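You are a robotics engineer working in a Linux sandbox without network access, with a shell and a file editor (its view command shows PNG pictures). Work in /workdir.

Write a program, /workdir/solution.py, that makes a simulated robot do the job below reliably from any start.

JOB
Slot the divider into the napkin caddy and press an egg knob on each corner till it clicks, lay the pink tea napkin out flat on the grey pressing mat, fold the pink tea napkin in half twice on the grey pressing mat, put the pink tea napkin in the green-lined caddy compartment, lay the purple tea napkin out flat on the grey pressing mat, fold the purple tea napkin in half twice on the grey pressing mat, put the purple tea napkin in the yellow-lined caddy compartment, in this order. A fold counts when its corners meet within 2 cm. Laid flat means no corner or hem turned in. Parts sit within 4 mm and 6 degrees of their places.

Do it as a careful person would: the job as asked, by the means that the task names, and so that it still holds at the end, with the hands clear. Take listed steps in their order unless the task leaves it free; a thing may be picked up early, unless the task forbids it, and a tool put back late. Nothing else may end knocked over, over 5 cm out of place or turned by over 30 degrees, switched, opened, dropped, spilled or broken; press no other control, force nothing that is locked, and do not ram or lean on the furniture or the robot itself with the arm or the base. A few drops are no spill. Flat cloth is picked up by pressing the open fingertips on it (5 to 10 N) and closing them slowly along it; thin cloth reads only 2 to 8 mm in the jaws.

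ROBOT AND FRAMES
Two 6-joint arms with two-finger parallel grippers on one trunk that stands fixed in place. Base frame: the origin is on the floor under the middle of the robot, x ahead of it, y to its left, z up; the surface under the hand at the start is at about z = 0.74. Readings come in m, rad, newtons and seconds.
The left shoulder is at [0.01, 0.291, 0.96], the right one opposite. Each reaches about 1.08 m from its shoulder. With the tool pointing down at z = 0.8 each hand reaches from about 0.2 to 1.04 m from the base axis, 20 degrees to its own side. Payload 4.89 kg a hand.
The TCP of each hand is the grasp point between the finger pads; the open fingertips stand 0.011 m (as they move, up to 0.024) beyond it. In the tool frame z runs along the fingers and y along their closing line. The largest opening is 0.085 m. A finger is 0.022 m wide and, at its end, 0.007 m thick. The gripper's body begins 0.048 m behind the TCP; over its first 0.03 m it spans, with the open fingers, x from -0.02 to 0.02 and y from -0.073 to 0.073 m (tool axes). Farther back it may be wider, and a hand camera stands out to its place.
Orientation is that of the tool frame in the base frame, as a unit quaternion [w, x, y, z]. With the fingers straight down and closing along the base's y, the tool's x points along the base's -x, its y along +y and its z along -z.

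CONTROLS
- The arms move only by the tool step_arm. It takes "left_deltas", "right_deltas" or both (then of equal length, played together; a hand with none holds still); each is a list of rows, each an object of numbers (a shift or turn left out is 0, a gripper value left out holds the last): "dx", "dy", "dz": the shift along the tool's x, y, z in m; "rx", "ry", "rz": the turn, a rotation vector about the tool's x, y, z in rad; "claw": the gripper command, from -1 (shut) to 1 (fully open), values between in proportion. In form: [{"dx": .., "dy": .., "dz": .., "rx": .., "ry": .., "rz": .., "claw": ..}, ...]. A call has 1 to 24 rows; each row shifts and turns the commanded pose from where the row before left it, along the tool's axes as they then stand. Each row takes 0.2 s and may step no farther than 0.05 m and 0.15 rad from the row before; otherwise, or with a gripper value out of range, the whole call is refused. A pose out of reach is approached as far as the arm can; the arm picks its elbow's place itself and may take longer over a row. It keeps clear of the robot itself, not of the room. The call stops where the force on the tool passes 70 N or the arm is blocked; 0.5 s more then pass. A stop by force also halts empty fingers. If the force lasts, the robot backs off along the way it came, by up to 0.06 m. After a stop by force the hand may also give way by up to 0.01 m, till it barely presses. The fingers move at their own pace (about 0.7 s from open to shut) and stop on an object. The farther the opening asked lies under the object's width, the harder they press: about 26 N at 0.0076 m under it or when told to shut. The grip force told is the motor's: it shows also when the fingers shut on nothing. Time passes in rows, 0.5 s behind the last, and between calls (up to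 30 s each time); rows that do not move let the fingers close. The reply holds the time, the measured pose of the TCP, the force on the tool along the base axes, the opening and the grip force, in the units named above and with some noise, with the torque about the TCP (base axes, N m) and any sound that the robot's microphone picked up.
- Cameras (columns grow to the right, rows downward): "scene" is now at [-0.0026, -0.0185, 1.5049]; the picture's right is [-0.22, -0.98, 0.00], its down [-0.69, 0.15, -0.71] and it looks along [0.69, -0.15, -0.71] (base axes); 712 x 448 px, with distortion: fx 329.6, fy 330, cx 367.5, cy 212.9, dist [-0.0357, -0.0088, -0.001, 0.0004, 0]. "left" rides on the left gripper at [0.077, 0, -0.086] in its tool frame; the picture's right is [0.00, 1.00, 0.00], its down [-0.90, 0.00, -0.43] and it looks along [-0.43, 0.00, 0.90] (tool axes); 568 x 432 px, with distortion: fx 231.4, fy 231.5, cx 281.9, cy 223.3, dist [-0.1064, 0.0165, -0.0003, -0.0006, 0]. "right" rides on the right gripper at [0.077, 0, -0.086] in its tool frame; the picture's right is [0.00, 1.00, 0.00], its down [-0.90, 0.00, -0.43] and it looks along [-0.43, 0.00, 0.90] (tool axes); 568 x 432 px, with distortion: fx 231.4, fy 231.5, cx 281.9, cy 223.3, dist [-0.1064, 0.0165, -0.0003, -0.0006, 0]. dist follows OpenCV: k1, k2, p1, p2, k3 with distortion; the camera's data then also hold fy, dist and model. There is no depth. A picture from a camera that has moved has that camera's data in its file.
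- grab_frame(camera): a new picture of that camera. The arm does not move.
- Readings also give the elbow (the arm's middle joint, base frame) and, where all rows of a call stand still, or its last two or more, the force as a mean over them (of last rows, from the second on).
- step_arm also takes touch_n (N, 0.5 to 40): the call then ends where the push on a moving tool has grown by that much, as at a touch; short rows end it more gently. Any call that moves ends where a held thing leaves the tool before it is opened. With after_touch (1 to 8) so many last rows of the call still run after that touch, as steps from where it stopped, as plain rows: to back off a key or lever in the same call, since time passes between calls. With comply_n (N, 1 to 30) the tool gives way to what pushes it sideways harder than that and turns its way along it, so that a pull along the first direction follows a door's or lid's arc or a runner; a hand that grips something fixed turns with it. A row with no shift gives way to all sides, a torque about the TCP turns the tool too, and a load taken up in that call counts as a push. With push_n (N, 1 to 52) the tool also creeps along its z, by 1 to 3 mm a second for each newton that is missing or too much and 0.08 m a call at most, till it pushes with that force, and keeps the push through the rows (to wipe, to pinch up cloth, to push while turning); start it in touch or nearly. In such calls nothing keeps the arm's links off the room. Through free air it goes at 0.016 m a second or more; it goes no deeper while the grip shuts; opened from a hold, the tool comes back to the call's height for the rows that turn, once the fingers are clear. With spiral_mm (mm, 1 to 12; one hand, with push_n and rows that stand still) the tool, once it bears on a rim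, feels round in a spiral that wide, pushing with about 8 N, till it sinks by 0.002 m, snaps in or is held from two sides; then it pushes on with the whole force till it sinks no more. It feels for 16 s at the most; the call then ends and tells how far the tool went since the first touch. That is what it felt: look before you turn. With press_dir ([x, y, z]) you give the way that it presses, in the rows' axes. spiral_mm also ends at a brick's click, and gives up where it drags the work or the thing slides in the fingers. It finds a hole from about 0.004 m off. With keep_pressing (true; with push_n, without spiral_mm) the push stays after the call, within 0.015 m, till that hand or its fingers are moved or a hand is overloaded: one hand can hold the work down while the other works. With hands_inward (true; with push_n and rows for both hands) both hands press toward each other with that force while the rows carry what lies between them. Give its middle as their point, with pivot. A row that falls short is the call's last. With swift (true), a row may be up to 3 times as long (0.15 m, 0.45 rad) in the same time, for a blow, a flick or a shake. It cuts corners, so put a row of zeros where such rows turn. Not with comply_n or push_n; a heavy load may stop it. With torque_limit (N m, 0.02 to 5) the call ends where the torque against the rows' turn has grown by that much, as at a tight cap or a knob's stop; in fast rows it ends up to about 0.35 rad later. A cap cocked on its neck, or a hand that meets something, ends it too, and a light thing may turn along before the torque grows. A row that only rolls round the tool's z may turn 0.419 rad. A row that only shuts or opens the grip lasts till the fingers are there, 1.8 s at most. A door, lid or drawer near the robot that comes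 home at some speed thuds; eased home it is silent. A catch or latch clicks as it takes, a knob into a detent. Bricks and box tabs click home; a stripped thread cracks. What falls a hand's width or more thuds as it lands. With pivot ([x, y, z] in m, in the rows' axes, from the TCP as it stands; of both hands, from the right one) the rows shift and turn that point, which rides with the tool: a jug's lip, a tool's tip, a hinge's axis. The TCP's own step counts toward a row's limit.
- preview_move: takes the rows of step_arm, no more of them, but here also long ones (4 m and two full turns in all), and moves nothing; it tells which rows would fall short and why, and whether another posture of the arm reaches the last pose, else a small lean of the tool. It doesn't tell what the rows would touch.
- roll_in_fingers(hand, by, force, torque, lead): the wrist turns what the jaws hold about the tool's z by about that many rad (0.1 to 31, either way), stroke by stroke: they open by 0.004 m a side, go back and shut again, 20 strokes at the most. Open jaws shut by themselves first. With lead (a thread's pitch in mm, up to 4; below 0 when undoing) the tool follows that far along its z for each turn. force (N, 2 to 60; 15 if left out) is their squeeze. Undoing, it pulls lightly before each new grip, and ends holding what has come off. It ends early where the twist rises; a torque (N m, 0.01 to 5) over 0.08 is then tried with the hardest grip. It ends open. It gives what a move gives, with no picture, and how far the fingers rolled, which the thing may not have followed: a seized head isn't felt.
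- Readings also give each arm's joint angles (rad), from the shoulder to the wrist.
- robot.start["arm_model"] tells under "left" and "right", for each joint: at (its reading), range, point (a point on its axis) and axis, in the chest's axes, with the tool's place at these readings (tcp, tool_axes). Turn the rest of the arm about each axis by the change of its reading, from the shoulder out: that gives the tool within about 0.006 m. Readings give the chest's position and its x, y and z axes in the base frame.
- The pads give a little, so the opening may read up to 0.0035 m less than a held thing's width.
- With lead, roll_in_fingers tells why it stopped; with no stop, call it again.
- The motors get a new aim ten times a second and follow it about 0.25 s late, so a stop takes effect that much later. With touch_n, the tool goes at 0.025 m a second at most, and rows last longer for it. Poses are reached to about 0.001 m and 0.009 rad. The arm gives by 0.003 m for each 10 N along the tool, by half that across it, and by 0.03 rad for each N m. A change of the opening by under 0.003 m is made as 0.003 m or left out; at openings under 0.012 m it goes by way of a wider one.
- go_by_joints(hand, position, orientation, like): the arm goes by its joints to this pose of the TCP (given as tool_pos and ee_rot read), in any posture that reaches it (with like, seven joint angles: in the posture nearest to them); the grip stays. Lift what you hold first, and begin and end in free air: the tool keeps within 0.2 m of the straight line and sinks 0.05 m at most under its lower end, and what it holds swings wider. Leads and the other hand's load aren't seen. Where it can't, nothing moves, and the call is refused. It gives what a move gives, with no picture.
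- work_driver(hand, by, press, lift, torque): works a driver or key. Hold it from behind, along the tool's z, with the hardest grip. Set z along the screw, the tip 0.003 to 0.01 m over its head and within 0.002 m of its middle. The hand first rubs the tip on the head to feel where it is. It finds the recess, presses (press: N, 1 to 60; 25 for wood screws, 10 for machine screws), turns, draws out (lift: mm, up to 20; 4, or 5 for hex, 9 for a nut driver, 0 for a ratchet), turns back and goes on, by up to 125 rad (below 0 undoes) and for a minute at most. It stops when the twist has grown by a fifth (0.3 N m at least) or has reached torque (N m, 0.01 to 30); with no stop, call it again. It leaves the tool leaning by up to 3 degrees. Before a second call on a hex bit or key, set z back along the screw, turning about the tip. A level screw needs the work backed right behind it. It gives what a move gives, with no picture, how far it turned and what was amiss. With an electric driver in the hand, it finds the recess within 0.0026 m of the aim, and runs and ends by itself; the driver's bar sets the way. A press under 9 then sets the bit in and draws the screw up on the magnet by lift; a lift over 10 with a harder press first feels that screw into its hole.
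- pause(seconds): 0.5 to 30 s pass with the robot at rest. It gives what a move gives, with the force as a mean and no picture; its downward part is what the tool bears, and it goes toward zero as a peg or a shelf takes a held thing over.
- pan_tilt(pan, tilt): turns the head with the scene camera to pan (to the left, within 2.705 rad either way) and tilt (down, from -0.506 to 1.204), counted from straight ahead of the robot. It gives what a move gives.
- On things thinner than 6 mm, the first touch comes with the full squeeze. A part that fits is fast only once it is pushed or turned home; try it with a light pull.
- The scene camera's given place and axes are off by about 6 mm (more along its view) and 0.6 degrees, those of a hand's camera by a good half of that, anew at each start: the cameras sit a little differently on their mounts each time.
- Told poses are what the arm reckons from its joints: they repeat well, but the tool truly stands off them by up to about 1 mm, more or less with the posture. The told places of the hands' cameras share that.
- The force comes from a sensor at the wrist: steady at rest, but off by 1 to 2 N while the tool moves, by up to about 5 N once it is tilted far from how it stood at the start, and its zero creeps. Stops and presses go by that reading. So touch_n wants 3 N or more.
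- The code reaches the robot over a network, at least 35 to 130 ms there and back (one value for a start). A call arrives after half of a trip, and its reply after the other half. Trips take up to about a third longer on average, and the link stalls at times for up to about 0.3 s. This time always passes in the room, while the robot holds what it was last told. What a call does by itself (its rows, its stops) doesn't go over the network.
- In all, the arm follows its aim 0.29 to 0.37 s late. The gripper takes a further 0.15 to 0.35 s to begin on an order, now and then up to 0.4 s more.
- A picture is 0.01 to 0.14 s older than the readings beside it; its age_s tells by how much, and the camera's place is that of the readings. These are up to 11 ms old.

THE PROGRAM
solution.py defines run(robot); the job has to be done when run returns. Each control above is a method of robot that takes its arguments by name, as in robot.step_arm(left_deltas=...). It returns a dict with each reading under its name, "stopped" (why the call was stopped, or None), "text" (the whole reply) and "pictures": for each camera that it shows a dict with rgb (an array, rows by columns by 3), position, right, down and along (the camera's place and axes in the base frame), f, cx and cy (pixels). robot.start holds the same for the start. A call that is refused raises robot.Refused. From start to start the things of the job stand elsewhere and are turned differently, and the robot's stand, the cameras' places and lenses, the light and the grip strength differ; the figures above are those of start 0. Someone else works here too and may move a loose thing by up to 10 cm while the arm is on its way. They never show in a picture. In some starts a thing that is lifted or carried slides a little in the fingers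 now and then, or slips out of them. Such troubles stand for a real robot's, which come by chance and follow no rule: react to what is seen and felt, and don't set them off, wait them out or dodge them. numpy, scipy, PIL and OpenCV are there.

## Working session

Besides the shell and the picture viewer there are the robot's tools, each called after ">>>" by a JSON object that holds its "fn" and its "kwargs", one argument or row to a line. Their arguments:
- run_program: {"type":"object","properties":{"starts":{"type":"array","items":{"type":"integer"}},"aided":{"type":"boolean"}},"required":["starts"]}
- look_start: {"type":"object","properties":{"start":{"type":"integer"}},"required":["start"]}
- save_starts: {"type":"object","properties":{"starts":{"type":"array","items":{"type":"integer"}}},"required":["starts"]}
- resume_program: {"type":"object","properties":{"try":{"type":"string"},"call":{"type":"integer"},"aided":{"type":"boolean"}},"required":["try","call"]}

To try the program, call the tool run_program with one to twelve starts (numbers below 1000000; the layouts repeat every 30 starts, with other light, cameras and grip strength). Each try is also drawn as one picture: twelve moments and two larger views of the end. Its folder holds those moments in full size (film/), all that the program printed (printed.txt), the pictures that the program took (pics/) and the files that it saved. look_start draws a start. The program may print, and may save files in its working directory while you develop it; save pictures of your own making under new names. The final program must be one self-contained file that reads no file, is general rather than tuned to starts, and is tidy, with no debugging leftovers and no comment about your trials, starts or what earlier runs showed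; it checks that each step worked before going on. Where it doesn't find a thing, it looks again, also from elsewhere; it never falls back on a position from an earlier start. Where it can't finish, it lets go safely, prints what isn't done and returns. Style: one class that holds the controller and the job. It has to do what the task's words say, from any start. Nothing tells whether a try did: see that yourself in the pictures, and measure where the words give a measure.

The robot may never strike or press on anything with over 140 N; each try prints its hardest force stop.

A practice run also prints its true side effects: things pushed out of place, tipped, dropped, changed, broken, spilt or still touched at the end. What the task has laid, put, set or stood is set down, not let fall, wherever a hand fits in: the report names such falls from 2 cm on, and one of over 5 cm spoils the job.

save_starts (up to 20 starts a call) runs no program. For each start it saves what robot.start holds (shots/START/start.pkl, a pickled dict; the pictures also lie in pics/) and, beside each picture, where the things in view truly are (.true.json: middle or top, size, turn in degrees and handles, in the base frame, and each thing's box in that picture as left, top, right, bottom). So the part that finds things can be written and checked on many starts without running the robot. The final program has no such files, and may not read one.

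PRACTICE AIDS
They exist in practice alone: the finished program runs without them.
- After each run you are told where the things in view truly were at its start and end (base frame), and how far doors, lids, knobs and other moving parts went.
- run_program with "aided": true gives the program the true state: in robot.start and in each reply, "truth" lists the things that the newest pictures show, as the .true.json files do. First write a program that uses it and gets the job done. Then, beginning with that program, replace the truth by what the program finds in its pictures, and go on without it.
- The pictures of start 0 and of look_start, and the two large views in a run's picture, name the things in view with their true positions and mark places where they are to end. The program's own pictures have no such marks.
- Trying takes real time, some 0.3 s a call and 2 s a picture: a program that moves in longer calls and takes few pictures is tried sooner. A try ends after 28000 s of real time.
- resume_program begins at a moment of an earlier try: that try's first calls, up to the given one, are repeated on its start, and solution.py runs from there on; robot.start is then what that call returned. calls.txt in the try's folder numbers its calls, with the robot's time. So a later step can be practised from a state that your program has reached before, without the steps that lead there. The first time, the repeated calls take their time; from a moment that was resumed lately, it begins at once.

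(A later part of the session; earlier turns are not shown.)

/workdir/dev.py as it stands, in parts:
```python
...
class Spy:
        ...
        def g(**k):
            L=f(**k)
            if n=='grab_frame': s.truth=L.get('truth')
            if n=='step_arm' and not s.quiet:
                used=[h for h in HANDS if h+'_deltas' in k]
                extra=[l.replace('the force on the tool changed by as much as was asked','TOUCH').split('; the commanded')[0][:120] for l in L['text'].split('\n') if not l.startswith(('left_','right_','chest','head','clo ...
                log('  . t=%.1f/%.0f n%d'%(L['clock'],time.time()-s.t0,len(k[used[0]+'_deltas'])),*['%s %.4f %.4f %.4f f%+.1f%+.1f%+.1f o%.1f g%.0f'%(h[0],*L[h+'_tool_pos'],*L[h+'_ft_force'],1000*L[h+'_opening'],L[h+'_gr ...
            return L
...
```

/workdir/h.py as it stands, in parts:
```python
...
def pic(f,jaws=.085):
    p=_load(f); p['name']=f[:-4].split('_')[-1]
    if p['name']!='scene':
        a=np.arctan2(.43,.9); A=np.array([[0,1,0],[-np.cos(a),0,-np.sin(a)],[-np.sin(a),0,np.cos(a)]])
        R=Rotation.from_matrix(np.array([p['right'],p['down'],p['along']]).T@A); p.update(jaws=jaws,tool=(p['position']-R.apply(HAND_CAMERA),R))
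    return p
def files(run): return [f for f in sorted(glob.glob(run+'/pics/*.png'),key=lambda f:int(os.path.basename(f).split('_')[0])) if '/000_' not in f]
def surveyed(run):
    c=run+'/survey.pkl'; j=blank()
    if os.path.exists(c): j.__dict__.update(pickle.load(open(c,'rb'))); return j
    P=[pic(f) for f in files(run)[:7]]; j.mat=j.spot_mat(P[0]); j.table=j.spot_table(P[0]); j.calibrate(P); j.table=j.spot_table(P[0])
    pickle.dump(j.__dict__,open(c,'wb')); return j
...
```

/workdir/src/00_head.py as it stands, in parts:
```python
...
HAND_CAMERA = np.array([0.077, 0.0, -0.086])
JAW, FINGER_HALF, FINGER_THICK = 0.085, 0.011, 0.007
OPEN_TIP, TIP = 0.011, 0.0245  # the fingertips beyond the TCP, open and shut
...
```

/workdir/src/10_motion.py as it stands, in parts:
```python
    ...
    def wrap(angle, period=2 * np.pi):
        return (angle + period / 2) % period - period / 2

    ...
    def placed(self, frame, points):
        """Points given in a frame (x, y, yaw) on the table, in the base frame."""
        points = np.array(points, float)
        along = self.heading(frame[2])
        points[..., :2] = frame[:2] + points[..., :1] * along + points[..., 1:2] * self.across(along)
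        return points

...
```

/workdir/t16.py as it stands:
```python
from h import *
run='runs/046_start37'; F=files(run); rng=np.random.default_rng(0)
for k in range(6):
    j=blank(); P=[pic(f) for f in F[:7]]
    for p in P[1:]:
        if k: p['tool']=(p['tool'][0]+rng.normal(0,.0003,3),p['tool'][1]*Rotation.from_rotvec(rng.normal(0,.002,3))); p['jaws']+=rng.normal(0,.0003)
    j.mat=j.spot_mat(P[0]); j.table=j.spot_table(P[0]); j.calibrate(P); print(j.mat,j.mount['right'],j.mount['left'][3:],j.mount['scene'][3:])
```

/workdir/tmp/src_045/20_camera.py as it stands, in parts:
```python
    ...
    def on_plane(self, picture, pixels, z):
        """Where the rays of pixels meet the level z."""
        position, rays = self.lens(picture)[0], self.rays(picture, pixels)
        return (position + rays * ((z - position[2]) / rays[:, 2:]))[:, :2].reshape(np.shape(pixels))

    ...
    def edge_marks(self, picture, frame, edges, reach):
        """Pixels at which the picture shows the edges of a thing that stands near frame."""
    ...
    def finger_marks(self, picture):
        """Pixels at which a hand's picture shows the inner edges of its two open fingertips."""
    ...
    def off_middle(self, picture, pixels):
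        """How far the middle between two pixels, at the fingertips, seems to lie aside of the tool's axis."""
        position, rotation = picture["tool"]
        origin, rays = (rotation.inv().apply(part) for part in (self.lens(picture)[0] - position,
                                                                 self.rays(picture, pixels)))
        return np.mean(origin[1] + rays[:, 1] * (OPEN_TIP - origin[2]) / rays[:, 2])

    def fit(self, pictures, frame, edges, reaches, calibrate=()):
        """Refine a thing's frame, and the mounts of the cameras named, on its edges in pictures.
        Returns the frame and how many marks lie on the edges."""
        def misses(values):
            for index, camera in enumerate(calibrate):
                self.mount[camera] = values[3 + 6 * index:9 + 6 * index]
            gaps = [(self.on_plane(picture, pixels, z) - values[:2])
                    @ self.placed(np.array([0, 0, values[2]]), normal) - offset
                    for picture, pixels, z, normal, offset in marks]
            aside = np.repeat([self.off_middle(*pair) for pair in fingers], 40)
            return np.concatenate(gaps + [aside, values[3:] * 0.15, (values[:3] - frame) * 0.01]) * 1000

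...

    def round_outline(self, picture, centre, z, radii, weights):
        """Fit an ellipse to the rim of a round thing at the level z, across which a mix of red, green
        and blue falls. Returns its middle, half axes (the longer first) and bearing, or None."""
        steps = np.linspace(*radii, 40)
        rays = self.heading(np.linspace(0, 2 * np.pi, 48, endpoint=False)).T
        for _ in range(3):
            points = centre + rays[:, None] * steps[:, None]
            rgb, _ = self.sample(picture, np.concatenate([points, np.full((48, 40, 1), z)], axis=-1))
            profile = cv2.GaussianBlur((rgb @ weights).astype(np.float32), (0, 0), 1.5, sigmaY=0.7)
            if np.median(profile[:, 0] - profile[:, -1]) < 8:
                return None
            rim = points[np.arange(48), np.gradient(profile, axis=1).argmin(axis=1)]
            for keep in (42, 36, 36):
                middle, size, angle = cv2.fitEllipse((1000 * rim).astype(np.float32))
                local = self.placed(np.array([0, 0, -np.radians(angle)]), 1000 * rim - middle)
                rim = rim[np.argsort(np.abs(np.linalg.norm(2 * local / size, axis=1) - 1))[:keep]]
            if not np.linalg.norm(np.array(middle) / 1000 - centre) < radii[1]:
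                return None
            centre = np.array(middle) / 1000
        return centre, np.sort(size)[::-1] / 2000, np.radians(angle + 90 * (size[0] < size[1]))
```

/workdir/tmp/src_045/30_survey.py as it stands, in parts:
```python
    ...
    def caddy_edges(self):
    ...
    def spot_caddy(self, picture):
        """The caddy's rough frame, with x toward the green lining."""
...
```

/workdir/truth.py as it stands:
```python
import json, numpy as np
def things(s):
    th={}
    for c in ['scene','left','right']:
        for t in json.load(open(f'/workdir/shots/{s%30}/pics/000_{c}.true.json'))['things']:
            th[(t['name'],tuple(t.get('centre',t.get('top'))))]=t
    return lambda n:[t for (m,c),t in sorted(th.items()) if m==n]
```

View /workdir/tmp/m1.png

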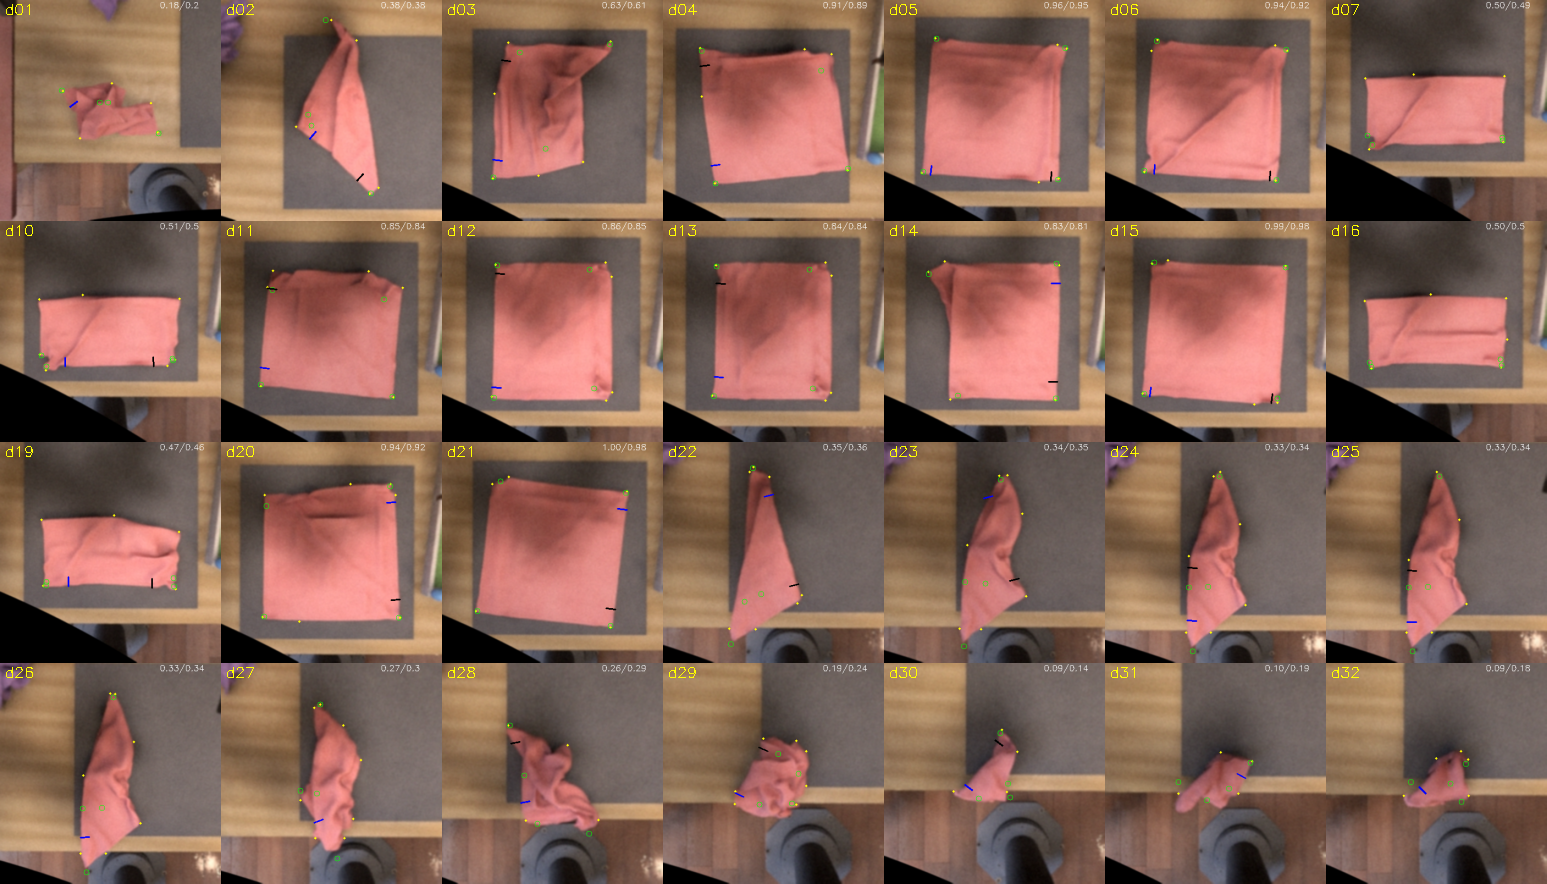

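```bash
cd /workdir && python3 - <<'E'
from truth import things
for s in range(30):
    t=things(s); m=t('grey pressing mat')[0]['top']; g=t('green-lined caddy compartment')[0]['top']; y=t('yellow-lined caddy compartment')[0]['top']
    print(s,m[:2],'green',g[:2],'yellow',y[:2],[n['centre'][:2] for n in t('tea napkin')])
E
cat cal.py | head -20 | cut -c1-200; cat e21.py
```

```text
0 [0.703, -0.308] green [0.892, -0.652] yellow [0.713, -0.723] [[0.609, 0.068], [0.905, 0.035]]
1 [0.553, -0.058] green [0.828, -0.389] yellow [0.641, -0.431] [[0.468, 0.323], [0.73, 0.24]]
2 [0.603, -0.008] green [0.609, -0.324] yellow [0.8, -0.347] [[0.491, 0.344], [0.789, 0.329]]
3 [0.553, -0.108] green [0.552, -0.462] yellow [0.735, -0.52] [[0.467, 0.236], [0.712, 0.163]]
4 [0.553, -0.108] green [0.578, -0.427] yellow [0.77, -0.431] [[0.453, 0.255], [0.699, 0.169]]
5 [0.603, -0.058] green [0.533, -0.392] yellow [0.721, -0.432] [[0.48, 0.282], [0.754, 0.24]]
6 [0.653, -0.108] green [0.642, -0.442] yellow [0.833, -0.46] [[0.541, 0.216], [0.856, 0.221]]
7 [0.653, -0.058] green [0.798, -0.385] yellow [0.611, -0.429] [[0.534, 0.286], [0.823, 0.264]]
8 [0.753, -0.008] green [0.941, -0.397] yellow [0.749, -0.405] [[0.634, 0.342], [0.899, 0.343]]
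9 [0.703, -0.058] green [0.712, -0.424] yellow [0.902, -0.454] [[0.579, 0.293], [0.834, 0.286]]
10 [0.703, -0.058] green [0.671, -0.373] yellow [0.861, -0.405] [[0.598, 0.302], [0.859, 0.255]]
11 [0.603, -0.008] green [0.57, -0.352] yellow [0.761, -0.37] [[0.506, 0.327], [0.778, 0.372]]
12 [0.653, 0.042] green [0.589, -0.39] yellow [0.765, -0.313] [[0.584, 0.358], [0.801, 0.339]]
13 [0.753, -0.158] green [0.8, -0.48] yellow [0.989, -0.45] [[0.615, 0.203], [0.898, 0.156]]
14 [0.703, 0.042] green [0.699, -0.328] yellow [0.882, -0.387] [[0.575, 0.347], [0.856, 0.369]]
15 [0.653, -0.108] green [0.597, -0.44] yellow [0.788, -0.423] [[0.587, 0.207], [0.831, 0.259]]
16 [0.603, -0.158] green [0.73, -0.549] yellow [0.54, -0.522] [[0.514, 0.17], [0.761, 0.164]]
17 [0.553, -0.008] green [0.473, -0.319] yellow [0.664, -0.331] [[0.432, 0.314], [0.704, 0.364]]
18 [0.553, -0.158] green [0.695, -0.51] yellow [0.507, -0.468] [[0.437, 0.175], [0.692, 0.094]]
19 [0.653, -0.008] green [0.862, -0.375] yellow [0.67, -0.381] [[0.562, 0.328], [0.807, 0.292]]
20 [0.603, -0.108] green [0.551, -0.517] yellow [0.743, -0.507] [[0.491, 0.241], [0.69, 0.252]]
21 [0.603, -0.108] green [0.553, -0.456] yellow [0.729, -0.533] [[0.521, 0.216], [0.768, 0.156]]
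22 [0.653, -0.108] green [0.808, -0.472] yellow [0.622, -0.519] [[0.567, 0.223], [0.805, 0.192]]
23 [0.553, -0.058] green [0.517, -0.479] yellow [0.692, -0.401] [[0.412, 0.288], [0.645, 0.324]]
24 [0.653, -0.158] green [0.862, -0.55] yellow [0.67, -0.558] [[0.536, 0.211], [0.798, 0.151]]
25 [0.603, -0.158] green [0.744, -0.552] yellow [0.552, -0.558] [[0.49, 0.192], [0.804, 0.157]]
26 [0.553, -0.008] green [0.529, -0.423] yellow [0.721, -0.428] [[0.457, 0.317], [0.745, 0.298]]
27 [0.653, 0.042] green [0.853, -0.294] yellow [0.661, -0.306] [[0.522, 0.389], [0.8, 0.393]]
28 [0.753, -0.108] green [0.761, -0.51] yellow [0.94, -0.44] [[0.651, 0.235], [0.892, 0.148]]
29 [0.603, -0.008] green [0.629, -0.355] yellow [0.808, -0.424] [[0.491, 0.374], [0.767, 0.329]]
CAL={7: {'mat': [0.6530049715528541, -0.057406982176180066, -0.0026841793129621723], 'table': [[0.40513256192207336, 0.4717038571834564], [0.41348496079444885, -0.6809312701225281], [1.107506513595581
def calibrated(j,s):
    c=CAL[s]
    j.mat,j.table,j.caddy=(np.array(c[k]) for k in ('mat','table','caddy'))
    j.mount={k:np.array(v) for k,v in c['mount'].items()}; j.grey={k:np.array(v) for k,v in c['grey'].items()}
    return j
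def run(robot):
    r=Spy(robot); j=calibrated(Job(r),7); j.shoot('scene'); seed(robot)
    sq=np.vstack([np.linspace(a,b,300) for a,b in zip([[.5,-.2],[.8,-.2],[.8,.1],[.5,.1]],[[.8,-.2],[.8,.1],[.5,.1],[.5,-.2]])])
    j.trailing_corners=lambda c,n: np.array([[.5,.1],[.5,-.2]]); j.locate_caddy=lambda:0; j.see_napkin=lambda c,n: sq
    for k,V in enumerate(VAR): print(lay(j,*next(j.hem_plans(sq,V['bite'])),V),fold1(j,'pink',sq,k))
    h=sq*[.5,1]+[.25,0]; two(j,'pink',h,1); two(j,'pink',h,-1); unfold(j,'pink',h); flat(j,'pink',None,True); print(j.lay(*next(j.tip_plans(sq,True))))
```

```bash
cd /workdir && cp -r src tmp/src_046 && python3 - <<'E'
import re
p='src/20_camera.py'; s=open(p).read()
old=s[s.index("        def misses(values):"):s.index("    def round_outline")]
new='''        def gaps(values):
            for index, camera in enumerate(calibrate):
                self.mount[camera] = values[3 + 6 * index:9 + 6 * index]
            return 1000 * np.concatenate([(self.on_plane(picture, pixels, z) - values[:2])
                                          @ self.placed(np.array([0, 0, values[2]]), normal) - offset
                                          for picture, pixels, z, normal, offset in marks])

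        def misses(values):
            off = gaps(values)
            aside = [4000 * self.off_middle(*pair) for pair in fingers]
            return np.concatenate([off / (1 + (off / (50 * reach)) ** 2) ** 0.25, aside,
                                   values[3:] * np.tile(MOUNT_WEIGHTS, len(calibrate)), 10 * (values[:3] - frame)])

        fingers = [(picture, self.finger_marks(picture)) for picture in pictures if calibrate and "tool" in picture]
        values = np.concatenate([frame] + [self.mount[camera] for camera in calibrate])
        for reach in reaches:
            marks = [mark for picture in pictures for mark in self.edge_marks(picture, values[:3], edges, reach)]
            if not marks:
                return frame, 0
            values = least_squares(misses, values, x_scale=0.01).x
        return values[:3], int(np.sum(np.abs(gaps(values)) < 2.0))

'''
open(p,'w').write(s.replace(old,new))
p='src/00_head.py'; s=open(p).read()
s=s.replace("JAW, FINGER_HALF","MOUNT_WEIGHTS = (300, 300, 200, 400, 400, 400)  # how firmly a camera is taken to sit as it is told to\nJAW, FINGER_HALF")
open(p,'w').write(s)
E
python3 t16.py; rm runs/*/survey.pkl; cat > t15.py <<'E'
from h import *
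for run in sorted(glob.glob('runs/04[56]_start*')):
    s=int(run.split('start')[1]); j=surveyed(run); F=files(run); t=things(s); c=t('napkin caddy')[0]
    p=pic(F[8]); r=j.spot_caddy(p); f,m=j.fit([p],r,j.caddy_edges(),(0.025,0.01,0.005))
    e=lambda f:np.append(1000*(f[:2]-c['centre'][:2]),np.degrees(j.wrap(f[2]-np.radians(c['yaw']+90),np.pi))).round(1)
    print(run,'mat',(1000*(j.mat[:2]-t('grey pressing mat')[0]['top'][:2])).round(1),np.degrees(j.mat[2]).round(2),'rough',e(r),'fit',e(f),m,j.mount['right'])
E
python3 t15.py
```

```text
[ 0.6525 -0.0574  0.0054] [ 0.0024  0.0029 -0.0095  0.0027  0.0012  0.0031] [-0.0009  0.006   0.0043] [-0.0028 -0.0073 -0.0011]
[ 0.6525 -0.0574  0.0053] [ 0.0024  0.0029 -0.0095  0.0027  0.0012  0.003 ] [-0.0013  0.0061  0.0042] [-0.0025 -0.0074 -0.001 ]
[ 0.6524 -0.0575  0.0045] [ 0.0027  0.0028 -0.0095  0.0027  0.002   0.0025] [-0.0006 -0.0003  0.0019] [-0.0024 -0.008  -0.001 ]
[ 0.6525 -0.0574  0.0053] [ 0.0029  0.0029 -0.0095  0.0027  0.0021  0.0033] [-0.0004  0.0057  0.0041] [-0.0028 -0.0074 -0.0012]
[ 0.6525 -0.0575  0.0042] [ 0.0022  0.0028 -0.0095  0.0028  0.0013  0.002 ] [-0.0005 -0.001   0.0014] [-0.0025 -0.008  -0.0014]
[ 0.6525 -0.0573  0.0063] [ 0.0026  0.0029 -0.0095  0.0026  0.0013  0.0039] [-0.0008  0.0127  0.0077] [-0.003  -0.007  -0.0005]
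runs/045_start0 mat [1.3 0.7] 0.01 rough [ 0.8  2.4 -0.1] fit [ 1.8  0.9 -0.2] 313 [ 0.0003 -0.0021 -0.0014 -0.0016  0.0003 -0.0005]
runs/045_start1 mat [0.4 1.2] 0.07 rough [-1.9  2.4 -0.6] fit [ 0.1  1.6 -0.2] 257 [ 0.0008  0.0028 -0.0035  0.0008 -0.0001  0.0005]
runs/045_start13 mat [-0.3 -0.2] 0.02 rough [-2.3  1.7 -0.2] fit [-0.9 -0.4  0.1] 264 [ 0.0008  0.002  -0.0017  0.0012 -0.0044  0.0003]
runs/045_start17 mat [-0.9  0.5] -0.16 rough [-3.2  2.5 -0.1] fit [-1.1 -0.2 -0. ] 236 [ 0.0013  0.0033  0.0016 -0.0023 -0.0027 -0.0013]
runs/045_start2 mat [ 1.  -0.5] -0.15 rough [-1.   2.3 -0.3] fit [ 1.7 -0.4 -0.1] 281 [ 0.0003  0.0053  0.0033  0.0003  0.0022 -0.0039]
runs/045_start20 mat [0.2 0.1] -0.03 rough [-1.   1.2  0. ] fit [ 0.4 -0.4 -0.1] 292 [ 0.0005 -0.0004  0.0029 -0.0016  0.0013  0.001 ]
runs/045_start24 mat [-0.8  0. ] -0.09 rough [-2.7  2.2 -0.1] fit [-1.5 -0.2  0.1] 297 [ 0.0021  0.0015  0.0021 -0.0012 -0.0028 -0.0033]
runs/045_start27 mat [ 0.3 -0.4] 0.02 rough [-0.8  1.9 -0.5] fit [ 0.7  0.3 -0.3] 311 [-0.0017 -0.0014 -0.0039  0.0022  0.0067  0.0019]
runs/045_start28 mat [-0.6  1. ] -0.05 rough [-1.2  1.8 -0.1] fit [-0.1  0.6 -0.5] 281 [ 0.0003  0.0007 -0.0068 -0.0023  0.0017  0.0038]
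runs/045_start5 mat [ 0.4 -0.4] 0.09 rough [-1.4  1.4  0.2] fit [ 0.7 -0.9  0.3] 272 [-0.0021 -0.0007  0.0015  0.0019  0.0008  0.0003]
runs/045_start7 mat [-0.   0.5] -0.02 rough [-0.4  2.  -0.1] fit [0.4 0.3 0.1] 319 [ 0.0017  0.0038  0.0048  0.0015 -0.      0.0045]
runs/045_start8 mat [ 0.3 -0.1] -0.27 rough [-1.5  0.7 -0.4] fit [ 0.1 -1.3  0.1] 274 [-0.001  -0.0033  0.0047  0.0004 -0.0037 -0.0009]
runs/046_start31 mat [ 0.6 -0.1] -0.07 rough [-1.   1.7 -0.6] fit [ 0.3 -0.4 -0.3] 263 [ 0.0028 -0.001   0.0045  0.0019  0.0025 -0.0008]
runs/046_start32 mat [0.1 0.2] -0.17 rough [-1.9  1.7 -0.3] fit [ 0.8  0.1 -0.1] 283 [ 0.0001  0.0037 -0.0085  0.0037  0.0017 -0.0012]
runs/046_start33 mat [ 1.1 -0.4] -0.16 rough [-1.3  2.6 -0.1] fit [ 0.8 -0.1  0.2] 257 [ 0.     -0.0012  0.0009 -0.0012 -0.0068 -0.0011]
runs/046_start34 mat [ 0.4 -0. ] -0.21 rough [-1.9  0.  -0.6] fit [ 0.9 -1.1 -0.3] 262 [-0.0013  0.0002 -0.004  -0.0021 -0.0175 -0.0034]
runs/046_start35 mat [0.6 0.9] 0.09 rough [-1.   3.6  0.2] fit [0.5 1.  0.3] 326 [ 0.0006  0.0019  0.0005  0.0001 -0.0011  0.0029]
runs/046_start36 mat [0.1 1.2] -0.11 rough [-2.6  2.9 -0.5] fit [-0.4  0.8 -0.5] 254 [ 0.0024  0.0029 -0.0066 -0.0013 -0.0025 -0.0083]
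runs/046_start37 mat [-0.5  0.6] 0.31 rough [-0.7  2.3  0.5] fit [-0.1  0.3  0.5] 345 [ 0.0024  0.0029 -0.0095  0.0027  0.0012  0.0031]
runs/046_start38 mat [ 5.  -0.4] -0.1 rough [ 0.6  1.3 -0. ] fit [ 1.6 -0.4  0.3] 240 [-0.0019 -0.0016 -0.0036 -0.0019  0.0001 -0.0014]
runs/046_start39 mat [-1.   0.8] -0.14 rough [-3.7  3.5 -0.3] fit [-1.   1.1 -0.1] 266 [ 0.0002 -0.0018 -0.0077  0.0004 -0.0017 -0.0032]
runs/046_start40 mat [-1.1 -0.3] -0.1 rough [-3.6  2.  -0.7] fit [-1.5 -0.1 -0.4] 246 [-0.0005  0.0024 -0.0066  0.0009  0.0029 -0.0005]
runs/046_start41 mat [ 0.9 -1.4] -0.18 rough [-0.8  0.6 -0.7] fit [ 1.4 -1.4 -0.4] 263 [-0.0033  0.0003  0.0006 -0.0002 -0.0007  0.0018]
runs/046_start42 mat [-0.4  0.6] 0.04 rough [1.6 2.7 0.6] fit [ 0.2  1.  -0.4] 258 [ 0.0006  0.0046 -0.0052  0.0038 -0.0029 -0.0004]
```

```bash
cd /workdir && wc -l src/*.py && cat build.sh
```

```text
   89 src/00_head.py
  192 src/10_motion.py
  213 src/20_camera.py
  122 src/30_survey.py
  239 src/40_assembly.py
  198 src/50_cloth.py
  156 src/60_flatten.py
   89 src/70_fold.py
    3 src/99_run.py
 1301 total
#!/bin/bash
# build.sh            -> final program ; build.sh exp.py -> dev program
cd /workdir
if [ -z "$1" ]; then cat src/*.py > solution.py; else cat $(ls src/*.py | grep -v 99_run) dev.py dbg.py cal.py "$@" > solution.py; fi
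python3 -m py_compile solution.py
```

```bash
cd /workdir && cat src/00_head.py src/10_motion.py
```

```text
"""Assemble the napkin caddy, then flatten, fold and stow two tea napkins.

A hand's pose is (x, y, z, yaw, lean, roll): yaw turns the downward tool about
the vertical, lean tips the fingers away from the camera's side, and roll tips
them along their closing line. A frame is (x, y, yaw) on the table.
"""
from collections import namedtuple
from functools import partial
from itertools import chain

import cv2
import numpy as np
from scipy.optimize import least_squares
from scipy.spatial.transform import Rotation

HANDS = ("left", "right")
SIDE = {"left": 1.0, "right": -1.0}
SQUARE = np.array([[1.0, 1], [1, -1], [-1, -1], [-1, 1]])

# Arm and gripper geometry (m).
SHOULDER = (0.06, 0.42, 0.96)
ARM_SPAN, ARM_OFFSET, WRIST_LINK, TOOL_LENGTH, FLANGE = 0.809, 0.134, 0.1, 0.242, 0.14
WRIST_GAP = 0.094  # between the axes of the two wrists
WALL_GAPS = (0.05, 0.058, 0.072)  # from the wall to the camera, the flange and the wrist
HAND_CAMERA = np.array([0.077, 0.0, -0.086])
MOUNT_WEIGHTS = (300, 300, 200, 400, 400, 400)  # how firmly a camera is taken to sit as it is told to
JAW, FINGER_HALF, FINGER_THICK = 0.085, 0.011, 0.007
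OPEN_TIP, TIP = 0.011, 0.0245  # the fingertips beyond the TCP, open and shut

# The things of the job (m).
TABLE_Z, MAT_Z, MAT_HALF = 0.740, 0.745, 0.19
RIM_Z, LINING_Z, PEG_Z = 0.773, 0.748, 0.7765
CADDY_HALF = (0.206, 0.098)
PEG = (0.196, 0.085)
COMPARTMENT = 0.096
DIVIDER_HALF, DIVIDER_THICK, DIVIDER_Z, DIVIDER_TOP = 0.098, 0.010, 0.772, 0.797
SLOT_RISE = 0.007  # from the mat up to the slots' floor
EGG_Z, EGG_RISE = 0.760, 0.028  # an egg's middle on the mat, and from there up to a peg
EGG_HOLD = 0.015  # the TCP above a held egg's middle
NAPKIN = 0.30
DRAG_RISE = 0.075  # the fingertips over the mat while they drag a napkin

# Ways to take cloth at its edge: the jaws' opening, the outer finger's gap to the
# edge, how much lower it stands than the inner one, the push and the height to come from.
Bite = namedtuple("Bite", "width gap step force hover")
HEAP_BITE = Bite(0.040, 0.006, 0.0022, 10.0, 0.08)
RUN_BITE = Bite(0.036, 0.006, 0.0014, 12.0, 0.04)
HEM_BITE = Bite(0.026, 0.006, 0.0008, 14.0, 0.03)
FOLD_BITE = Bite(0.026, 0.006, 0.0008, 14.0, 0.03)
DOUBLE_BITE = Bite(0.036, 0.005, 0.0018, 20.0, 0.03)
STOW_BITE = Bite(0.036, 0.005, 0.0036, 14.0, 0.03)
FOLD_INSETS = ((0.02, 0.02), (0.014, 0.025))
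FOLD_TILT = (0.75, 0.75)
STOW_TILT = 0.0
MOST_LAYS = 12
LAY_INSET = 0.04
# How the left and the right hand may lean away from each other, the best first.
LEANS = ((0, 0), (0.15, 0.15), (0.27, 0.27), (0.36, 0.36), (0.1, 0.45), (0.45, 0.1),
         (-0.15, 0), (0, -0.15), (-0.3, 0), (0, -0.3))

# Colours as (tint, warmth) against the mat's grey: least and most of each.
COLOURS = {
    "wood": ((-0.32, -0.07), (0.22, 0.70)),
    "grey": ((-0.12, 0.12), (-0.25, 0.18)),
    "green": ((-1.30, -0.45), (-0.20, 0.50)),
    "yellow": ((-1.50, -0.42), (0.62, 2.00)),
    "brown": ((-0.10, 0.25), (0.36, 1.30)),
    "blue": ((-0.40, 0.08), (-1.30, -0.32)),
}


class Job:
    """The controller and the job."""

    class Stuck(Exception):
        """A step cannot be finished."""

    def __init__(self, robot):
        self.robot = robot
        self.reading = robot.start
        self.aim, self.pose = {}, {}
        for hand in HANDS:
            self.pose[hand] = np.zeros(6)
            self.resync(hand)
        self.mount = {camera: np.zeros(6) for camera in ("scene",) + HANDS}
        self.grey = {camera: np.array([0.05, 0.15]) for camera in self.mount}
        self.heard = set()
        self.table = self.mat = self.caddy = None

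    # ------------------------------------------------------------ geometry

    @staticmethod
    def wrap(angle, period=2 * np.pi):
        return (angle + period / 2) % period - period / 2

    @staticmethod
    def heading(angle):
        return np.array([np.cos(angle), np.sin(angle)])

    @staticmethod
    def bearing(vector):
        return float(np.arctan2(vector[1], vector[0]))

    @staticmethod
    def unit(vector):
        return vector / max(np.linalg.norm(vector), 1e-9)

    @staticmethod
    def across(vector):
        return np.array([-vector[1], vector[0]])

    @staticmethod
    def rotation(yaw, lean, roll=0.0):
        return Rotation.from_euler("ZXY", [yaw, roll, np.pi - lean])

    @staticmethod
    def posed(place, z, yaw, lean=0.0, roll=0.0):
        return np.array([place[0], place[1], z, yaw, lean, roll])

    @staticmethod
    def raised(pose, dz):
        return pose + [0, 0, dz, 0, 0, 0]

    def placed(self, frame, points):
        """Points given in a frame (x, y, yaw) on the table, in the base frame."""
        points = np.array(points, float)
        along = self.heading(frame[2])
        points[..., :2] = frame[:2] + points[..., :1] * along + points[..., 1:2] * self.across(along)
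        return points

    def outward(self, hand, point):
        """Bearing of the arm's plane when the hand stands over a point."""
        offset = np.asarray(point[:2]) - [SHOULDER[0], SIDE[hand] * SHOULDER[1]]
        return self.bearing(offset) + SIDE[hand] * np.arcsin(min(ARM_OFFSET / np.linalg.norm(offset), 1.0))

    def skeleton(self, hand, pose):
        """Where the camera, the flange and the wrist's three joints are in a pose."""
        rotation = self.rotation(*pose[3:])
        camera, flange, wrist = pose[:3] + rotation.apply([HAND_CAMERA, [0, 0, -FLANGE], [0, 0, -TOOL_LENGTH]])
        normal = np.append(self.across(self.heading(self.outward(hand, wrist))), 0.0)
        bend = wrist - WRIST_LINK * self.unit(np.cross(flange - wrist, normal))
        return np.array([camera, flange, wrist, bend, bend + SIDE[hand] * ARM_OFFSET * normal])

    def reachable(self, hand, pose):
        """Whether the arm can take a pose and stays clear of the wall behind the table."""
        joints = self.skeleton(hand, pose)
        if self.table is not None and np.max(joints[:3, 0] + WALL_GAPS) > self.table[:, 0].max():
            return False
        span = np.linalg.norm(joints[-1] - np.array(SHOULDER) * [1, SIDE[hand], 1])
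        return 0.2 < span < ARM_SPAN and abs(pose[3] - self.outward(hand, joints[2])) < 2.9

    def apart(self, poses):
        """Whether the two wrists keep clear of each other in these poses."""
        if len(poses) < 2:
            return True
        left, right = (np.vstack([joints[:1], *np.linspace(joints[1:-1], joints[2:], 6)])
                       for joints in (self.skeleton(hand, poses[hand]) for hand in HANDS))
        return np.linalg.norm(left[:, None] - right, axis=2).min() > WRIST_GAP

    def within_reach(self, hand, pose):
        """The pose, drawn toward the shoulder as far as it needs."""
        pose = np.array(pose, float)
        for _ in range(25):
            pose[3] = np.clip(pose[3], *(self.outward(hand, self.skeleton(hand, pose)[2]) + [-2.88, 2.88]))
            if self.reachable(hand, pose):
                break
            pose[:2] -= 0.01 * self.heading(self.outward(hand, pose))
        return pose

    # -------------------------------------------------------------- motion

    def measured(self, hand):
        w, x, y, z = self.reading[hand + "_ee_rot"]
        return np.array(self.reading[hand + "_tool_pos"]), Rotation.from_quat([x, y, z, w])

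    def height(self, hand):
        return self.reading[hand + "_tool_pos"][2]

    def opening(self, hand):
        return self.reading[hand + "_opening"]

    def resync(self, hand):
        """Take the commanded pose to be the measured one."""
        position, rotation = self.aim[hand] = self.measured(hand)
        closing, tool = rotation.apply([[0, 1.0, 0], [0, 0, 1.0]])
        yaw = self.bearing(closing) - np.pi / 2
        yaw = self.pose[hand][3] + self.wrap(yaw - self.pose[hand][3])
        roll = np.arcsin(closing[2])
        lean = np.arctan2(tool[:2] @ self.heading(yaw), -tool[2] / np.cos(roll))
        self.pose[hand] = np.array([*position, yaw, lean, roll])

    def move(self, paths, jaws=None, step=0.048, rest=0, **options):
        """Take each hand through its poses, in step with the other, with one opening of the jaws
        for all of them or one for each; True if all rows ran."""
        paths = {hand: np.vstack([self.pose[hand], path]) for hand, path in paths.items()}
        legs = np.array([np.diff(path, axis=0) for path in paths.values()])
        counts = np.maximum(np.linalg.norm(legs[..., :3], axis=2) / step,
                            np.linalg.norm(legs[..., 3:], axis=2) / 0.135).max(axis=0)
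        counts = np.maximum(np.ceil(counts - 1e-6), 1).astype(int)
        stations = {}
        for hand, path in paths.items():
            parts = [np.linspace(a, b, n + 1)[1:] for a, b, n in zip(path, path[1:], counts)]
            stations[hand] = np.vstack(parts + [path[-1]] * rest)
        counts[-1] += rest
        widths = np.repeat(np.broadcast_to(jaws, len(counts)), counts)
        for part in (slice(first, first + 24) for first in range(0, counts.sum(), 24)):
            if not self.play({hand: rows[part] for hand, rows in stations.items()}, widths[part], options):
                return False
        return True

    def rows(self, start, poses):
        """The rows that lead a tool from a position and rotation through poses."""
        rows = []
        for pose in poses:
            (position, rotation), start = start, (pose[:3], self.rotation(*pose[3:]))
            shift = rotation.inv().apply(pose[:3] - position)
            turn = (rotation.inv() * start[1]).as_rotvec()
            rows.append(dict(zip(("dx", "dy", "dz", "rx", "ry", "rz"), map(float, [*shift, *turn]))))
        return rows

    def play(self, stations, widths, options):
        """One step_arm call with a row for each station."""
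        deltas = {}
        grips = [{} if width is None else {"claw": float(np.clip(2 * width / JAW - 1, -1, 1))} for width in widths]
        for hand, poses in stations.items():
            deltas[hand + "_deltas"] = [dict(row, **grip) for row, grip in zip(self.rows(self.aim[hand], poses), grips)]
            self.pose[hand] = np.array(poses[-1])
            self.aim[hand] = (poses[-1][:3], self.rotation(*poses[-1][3:]))
        self.reading = self.robot.step_arm(**deltas, **options)
        self.heard.update(sound for sound in ("snap",) if sound in self.reading["text"])
        whole = not self.reading["stopped"] and "out of reach" not in self.reading["text"]
        for hand in stations:
            astray = np.linalg.norm(self.measured(hand)[0] - self.aim[hand][0]) > 0.004
            free = np.linalg.norm(self.reading[hand + "_ft_force"]) < 5.0
            if not whole or (astray and free):
                self.resync(hand)
        return whole

    def arrive(self, hand, pose, jaws=None):
        """Go to a pose and take out what the readings show to be left over."""
        pose = np.array(pose, float)
        self.move({hand: [pose]}, jaws, rest=1)
        for _ in range(3):
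            position, rotation = self.measured(hand)
            turn = (rotation.inv() * self.rotation(*pose[3:])).magnitude()
            if np.linalg.norm(position[:2] - pose[:2]) < 0.0005 and turn < 0.007:
                break
            self.aim[hand] = ((position + pose[:3]) / 2, rotation)
            self.move({hand: [pose]}, rest=1)

    def shifted(self, hand, dz):
        return self.raised(self.pose[hand], dz)

    def set_jaws(self, hands, width):
        self.move({hand: [self.pose[hand]] for hand in hands}, width)

    def routes(self, goals, clearance):
        """Ways to poses over a height that clears everything on the table. Two hands that are to
        work close together take their attitudes first and then close in."""
        apart = goals["left"][:2] - goals["right"][:2] if len(goals) > 1 else np.ones(2)
        paths = {}
        for hand, goal in goals.items():
            start, over = self.pose[hand].copy(), np.array(goal, float)
            start[2], over[2] = max(start[2], clearance), max(over[2], clearance)
            wide = over + SIDE[hand] * np.append(0.05 * self.unit(apart) + [0, 0.12], np.zeros(4))
            stops = (start, wide, over) if np.linalg.norm(apart) < 0.35 else (start, over)
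            paths[hand] = [self.within_reach(hand, stop) for stop in stops] + [goal]
        return paths

    def travel(self, goals, jaws=None, clearance=0.90):
        return self.move(self.routes(goals, clearance), jaws, rest=1)

    def parking(self, hand):
        return self.posed((0.46, SIDE[hand] * 0.56), 1.08, 0.0)

    def park(self, hands=HANDS):
        away = {hand: self.parking(hand) for hand in hands
                if np.linalg.norm(self.pose[hand] - self.parking(hand)) > 0.02}
        if away:
            self.travel(away)
```

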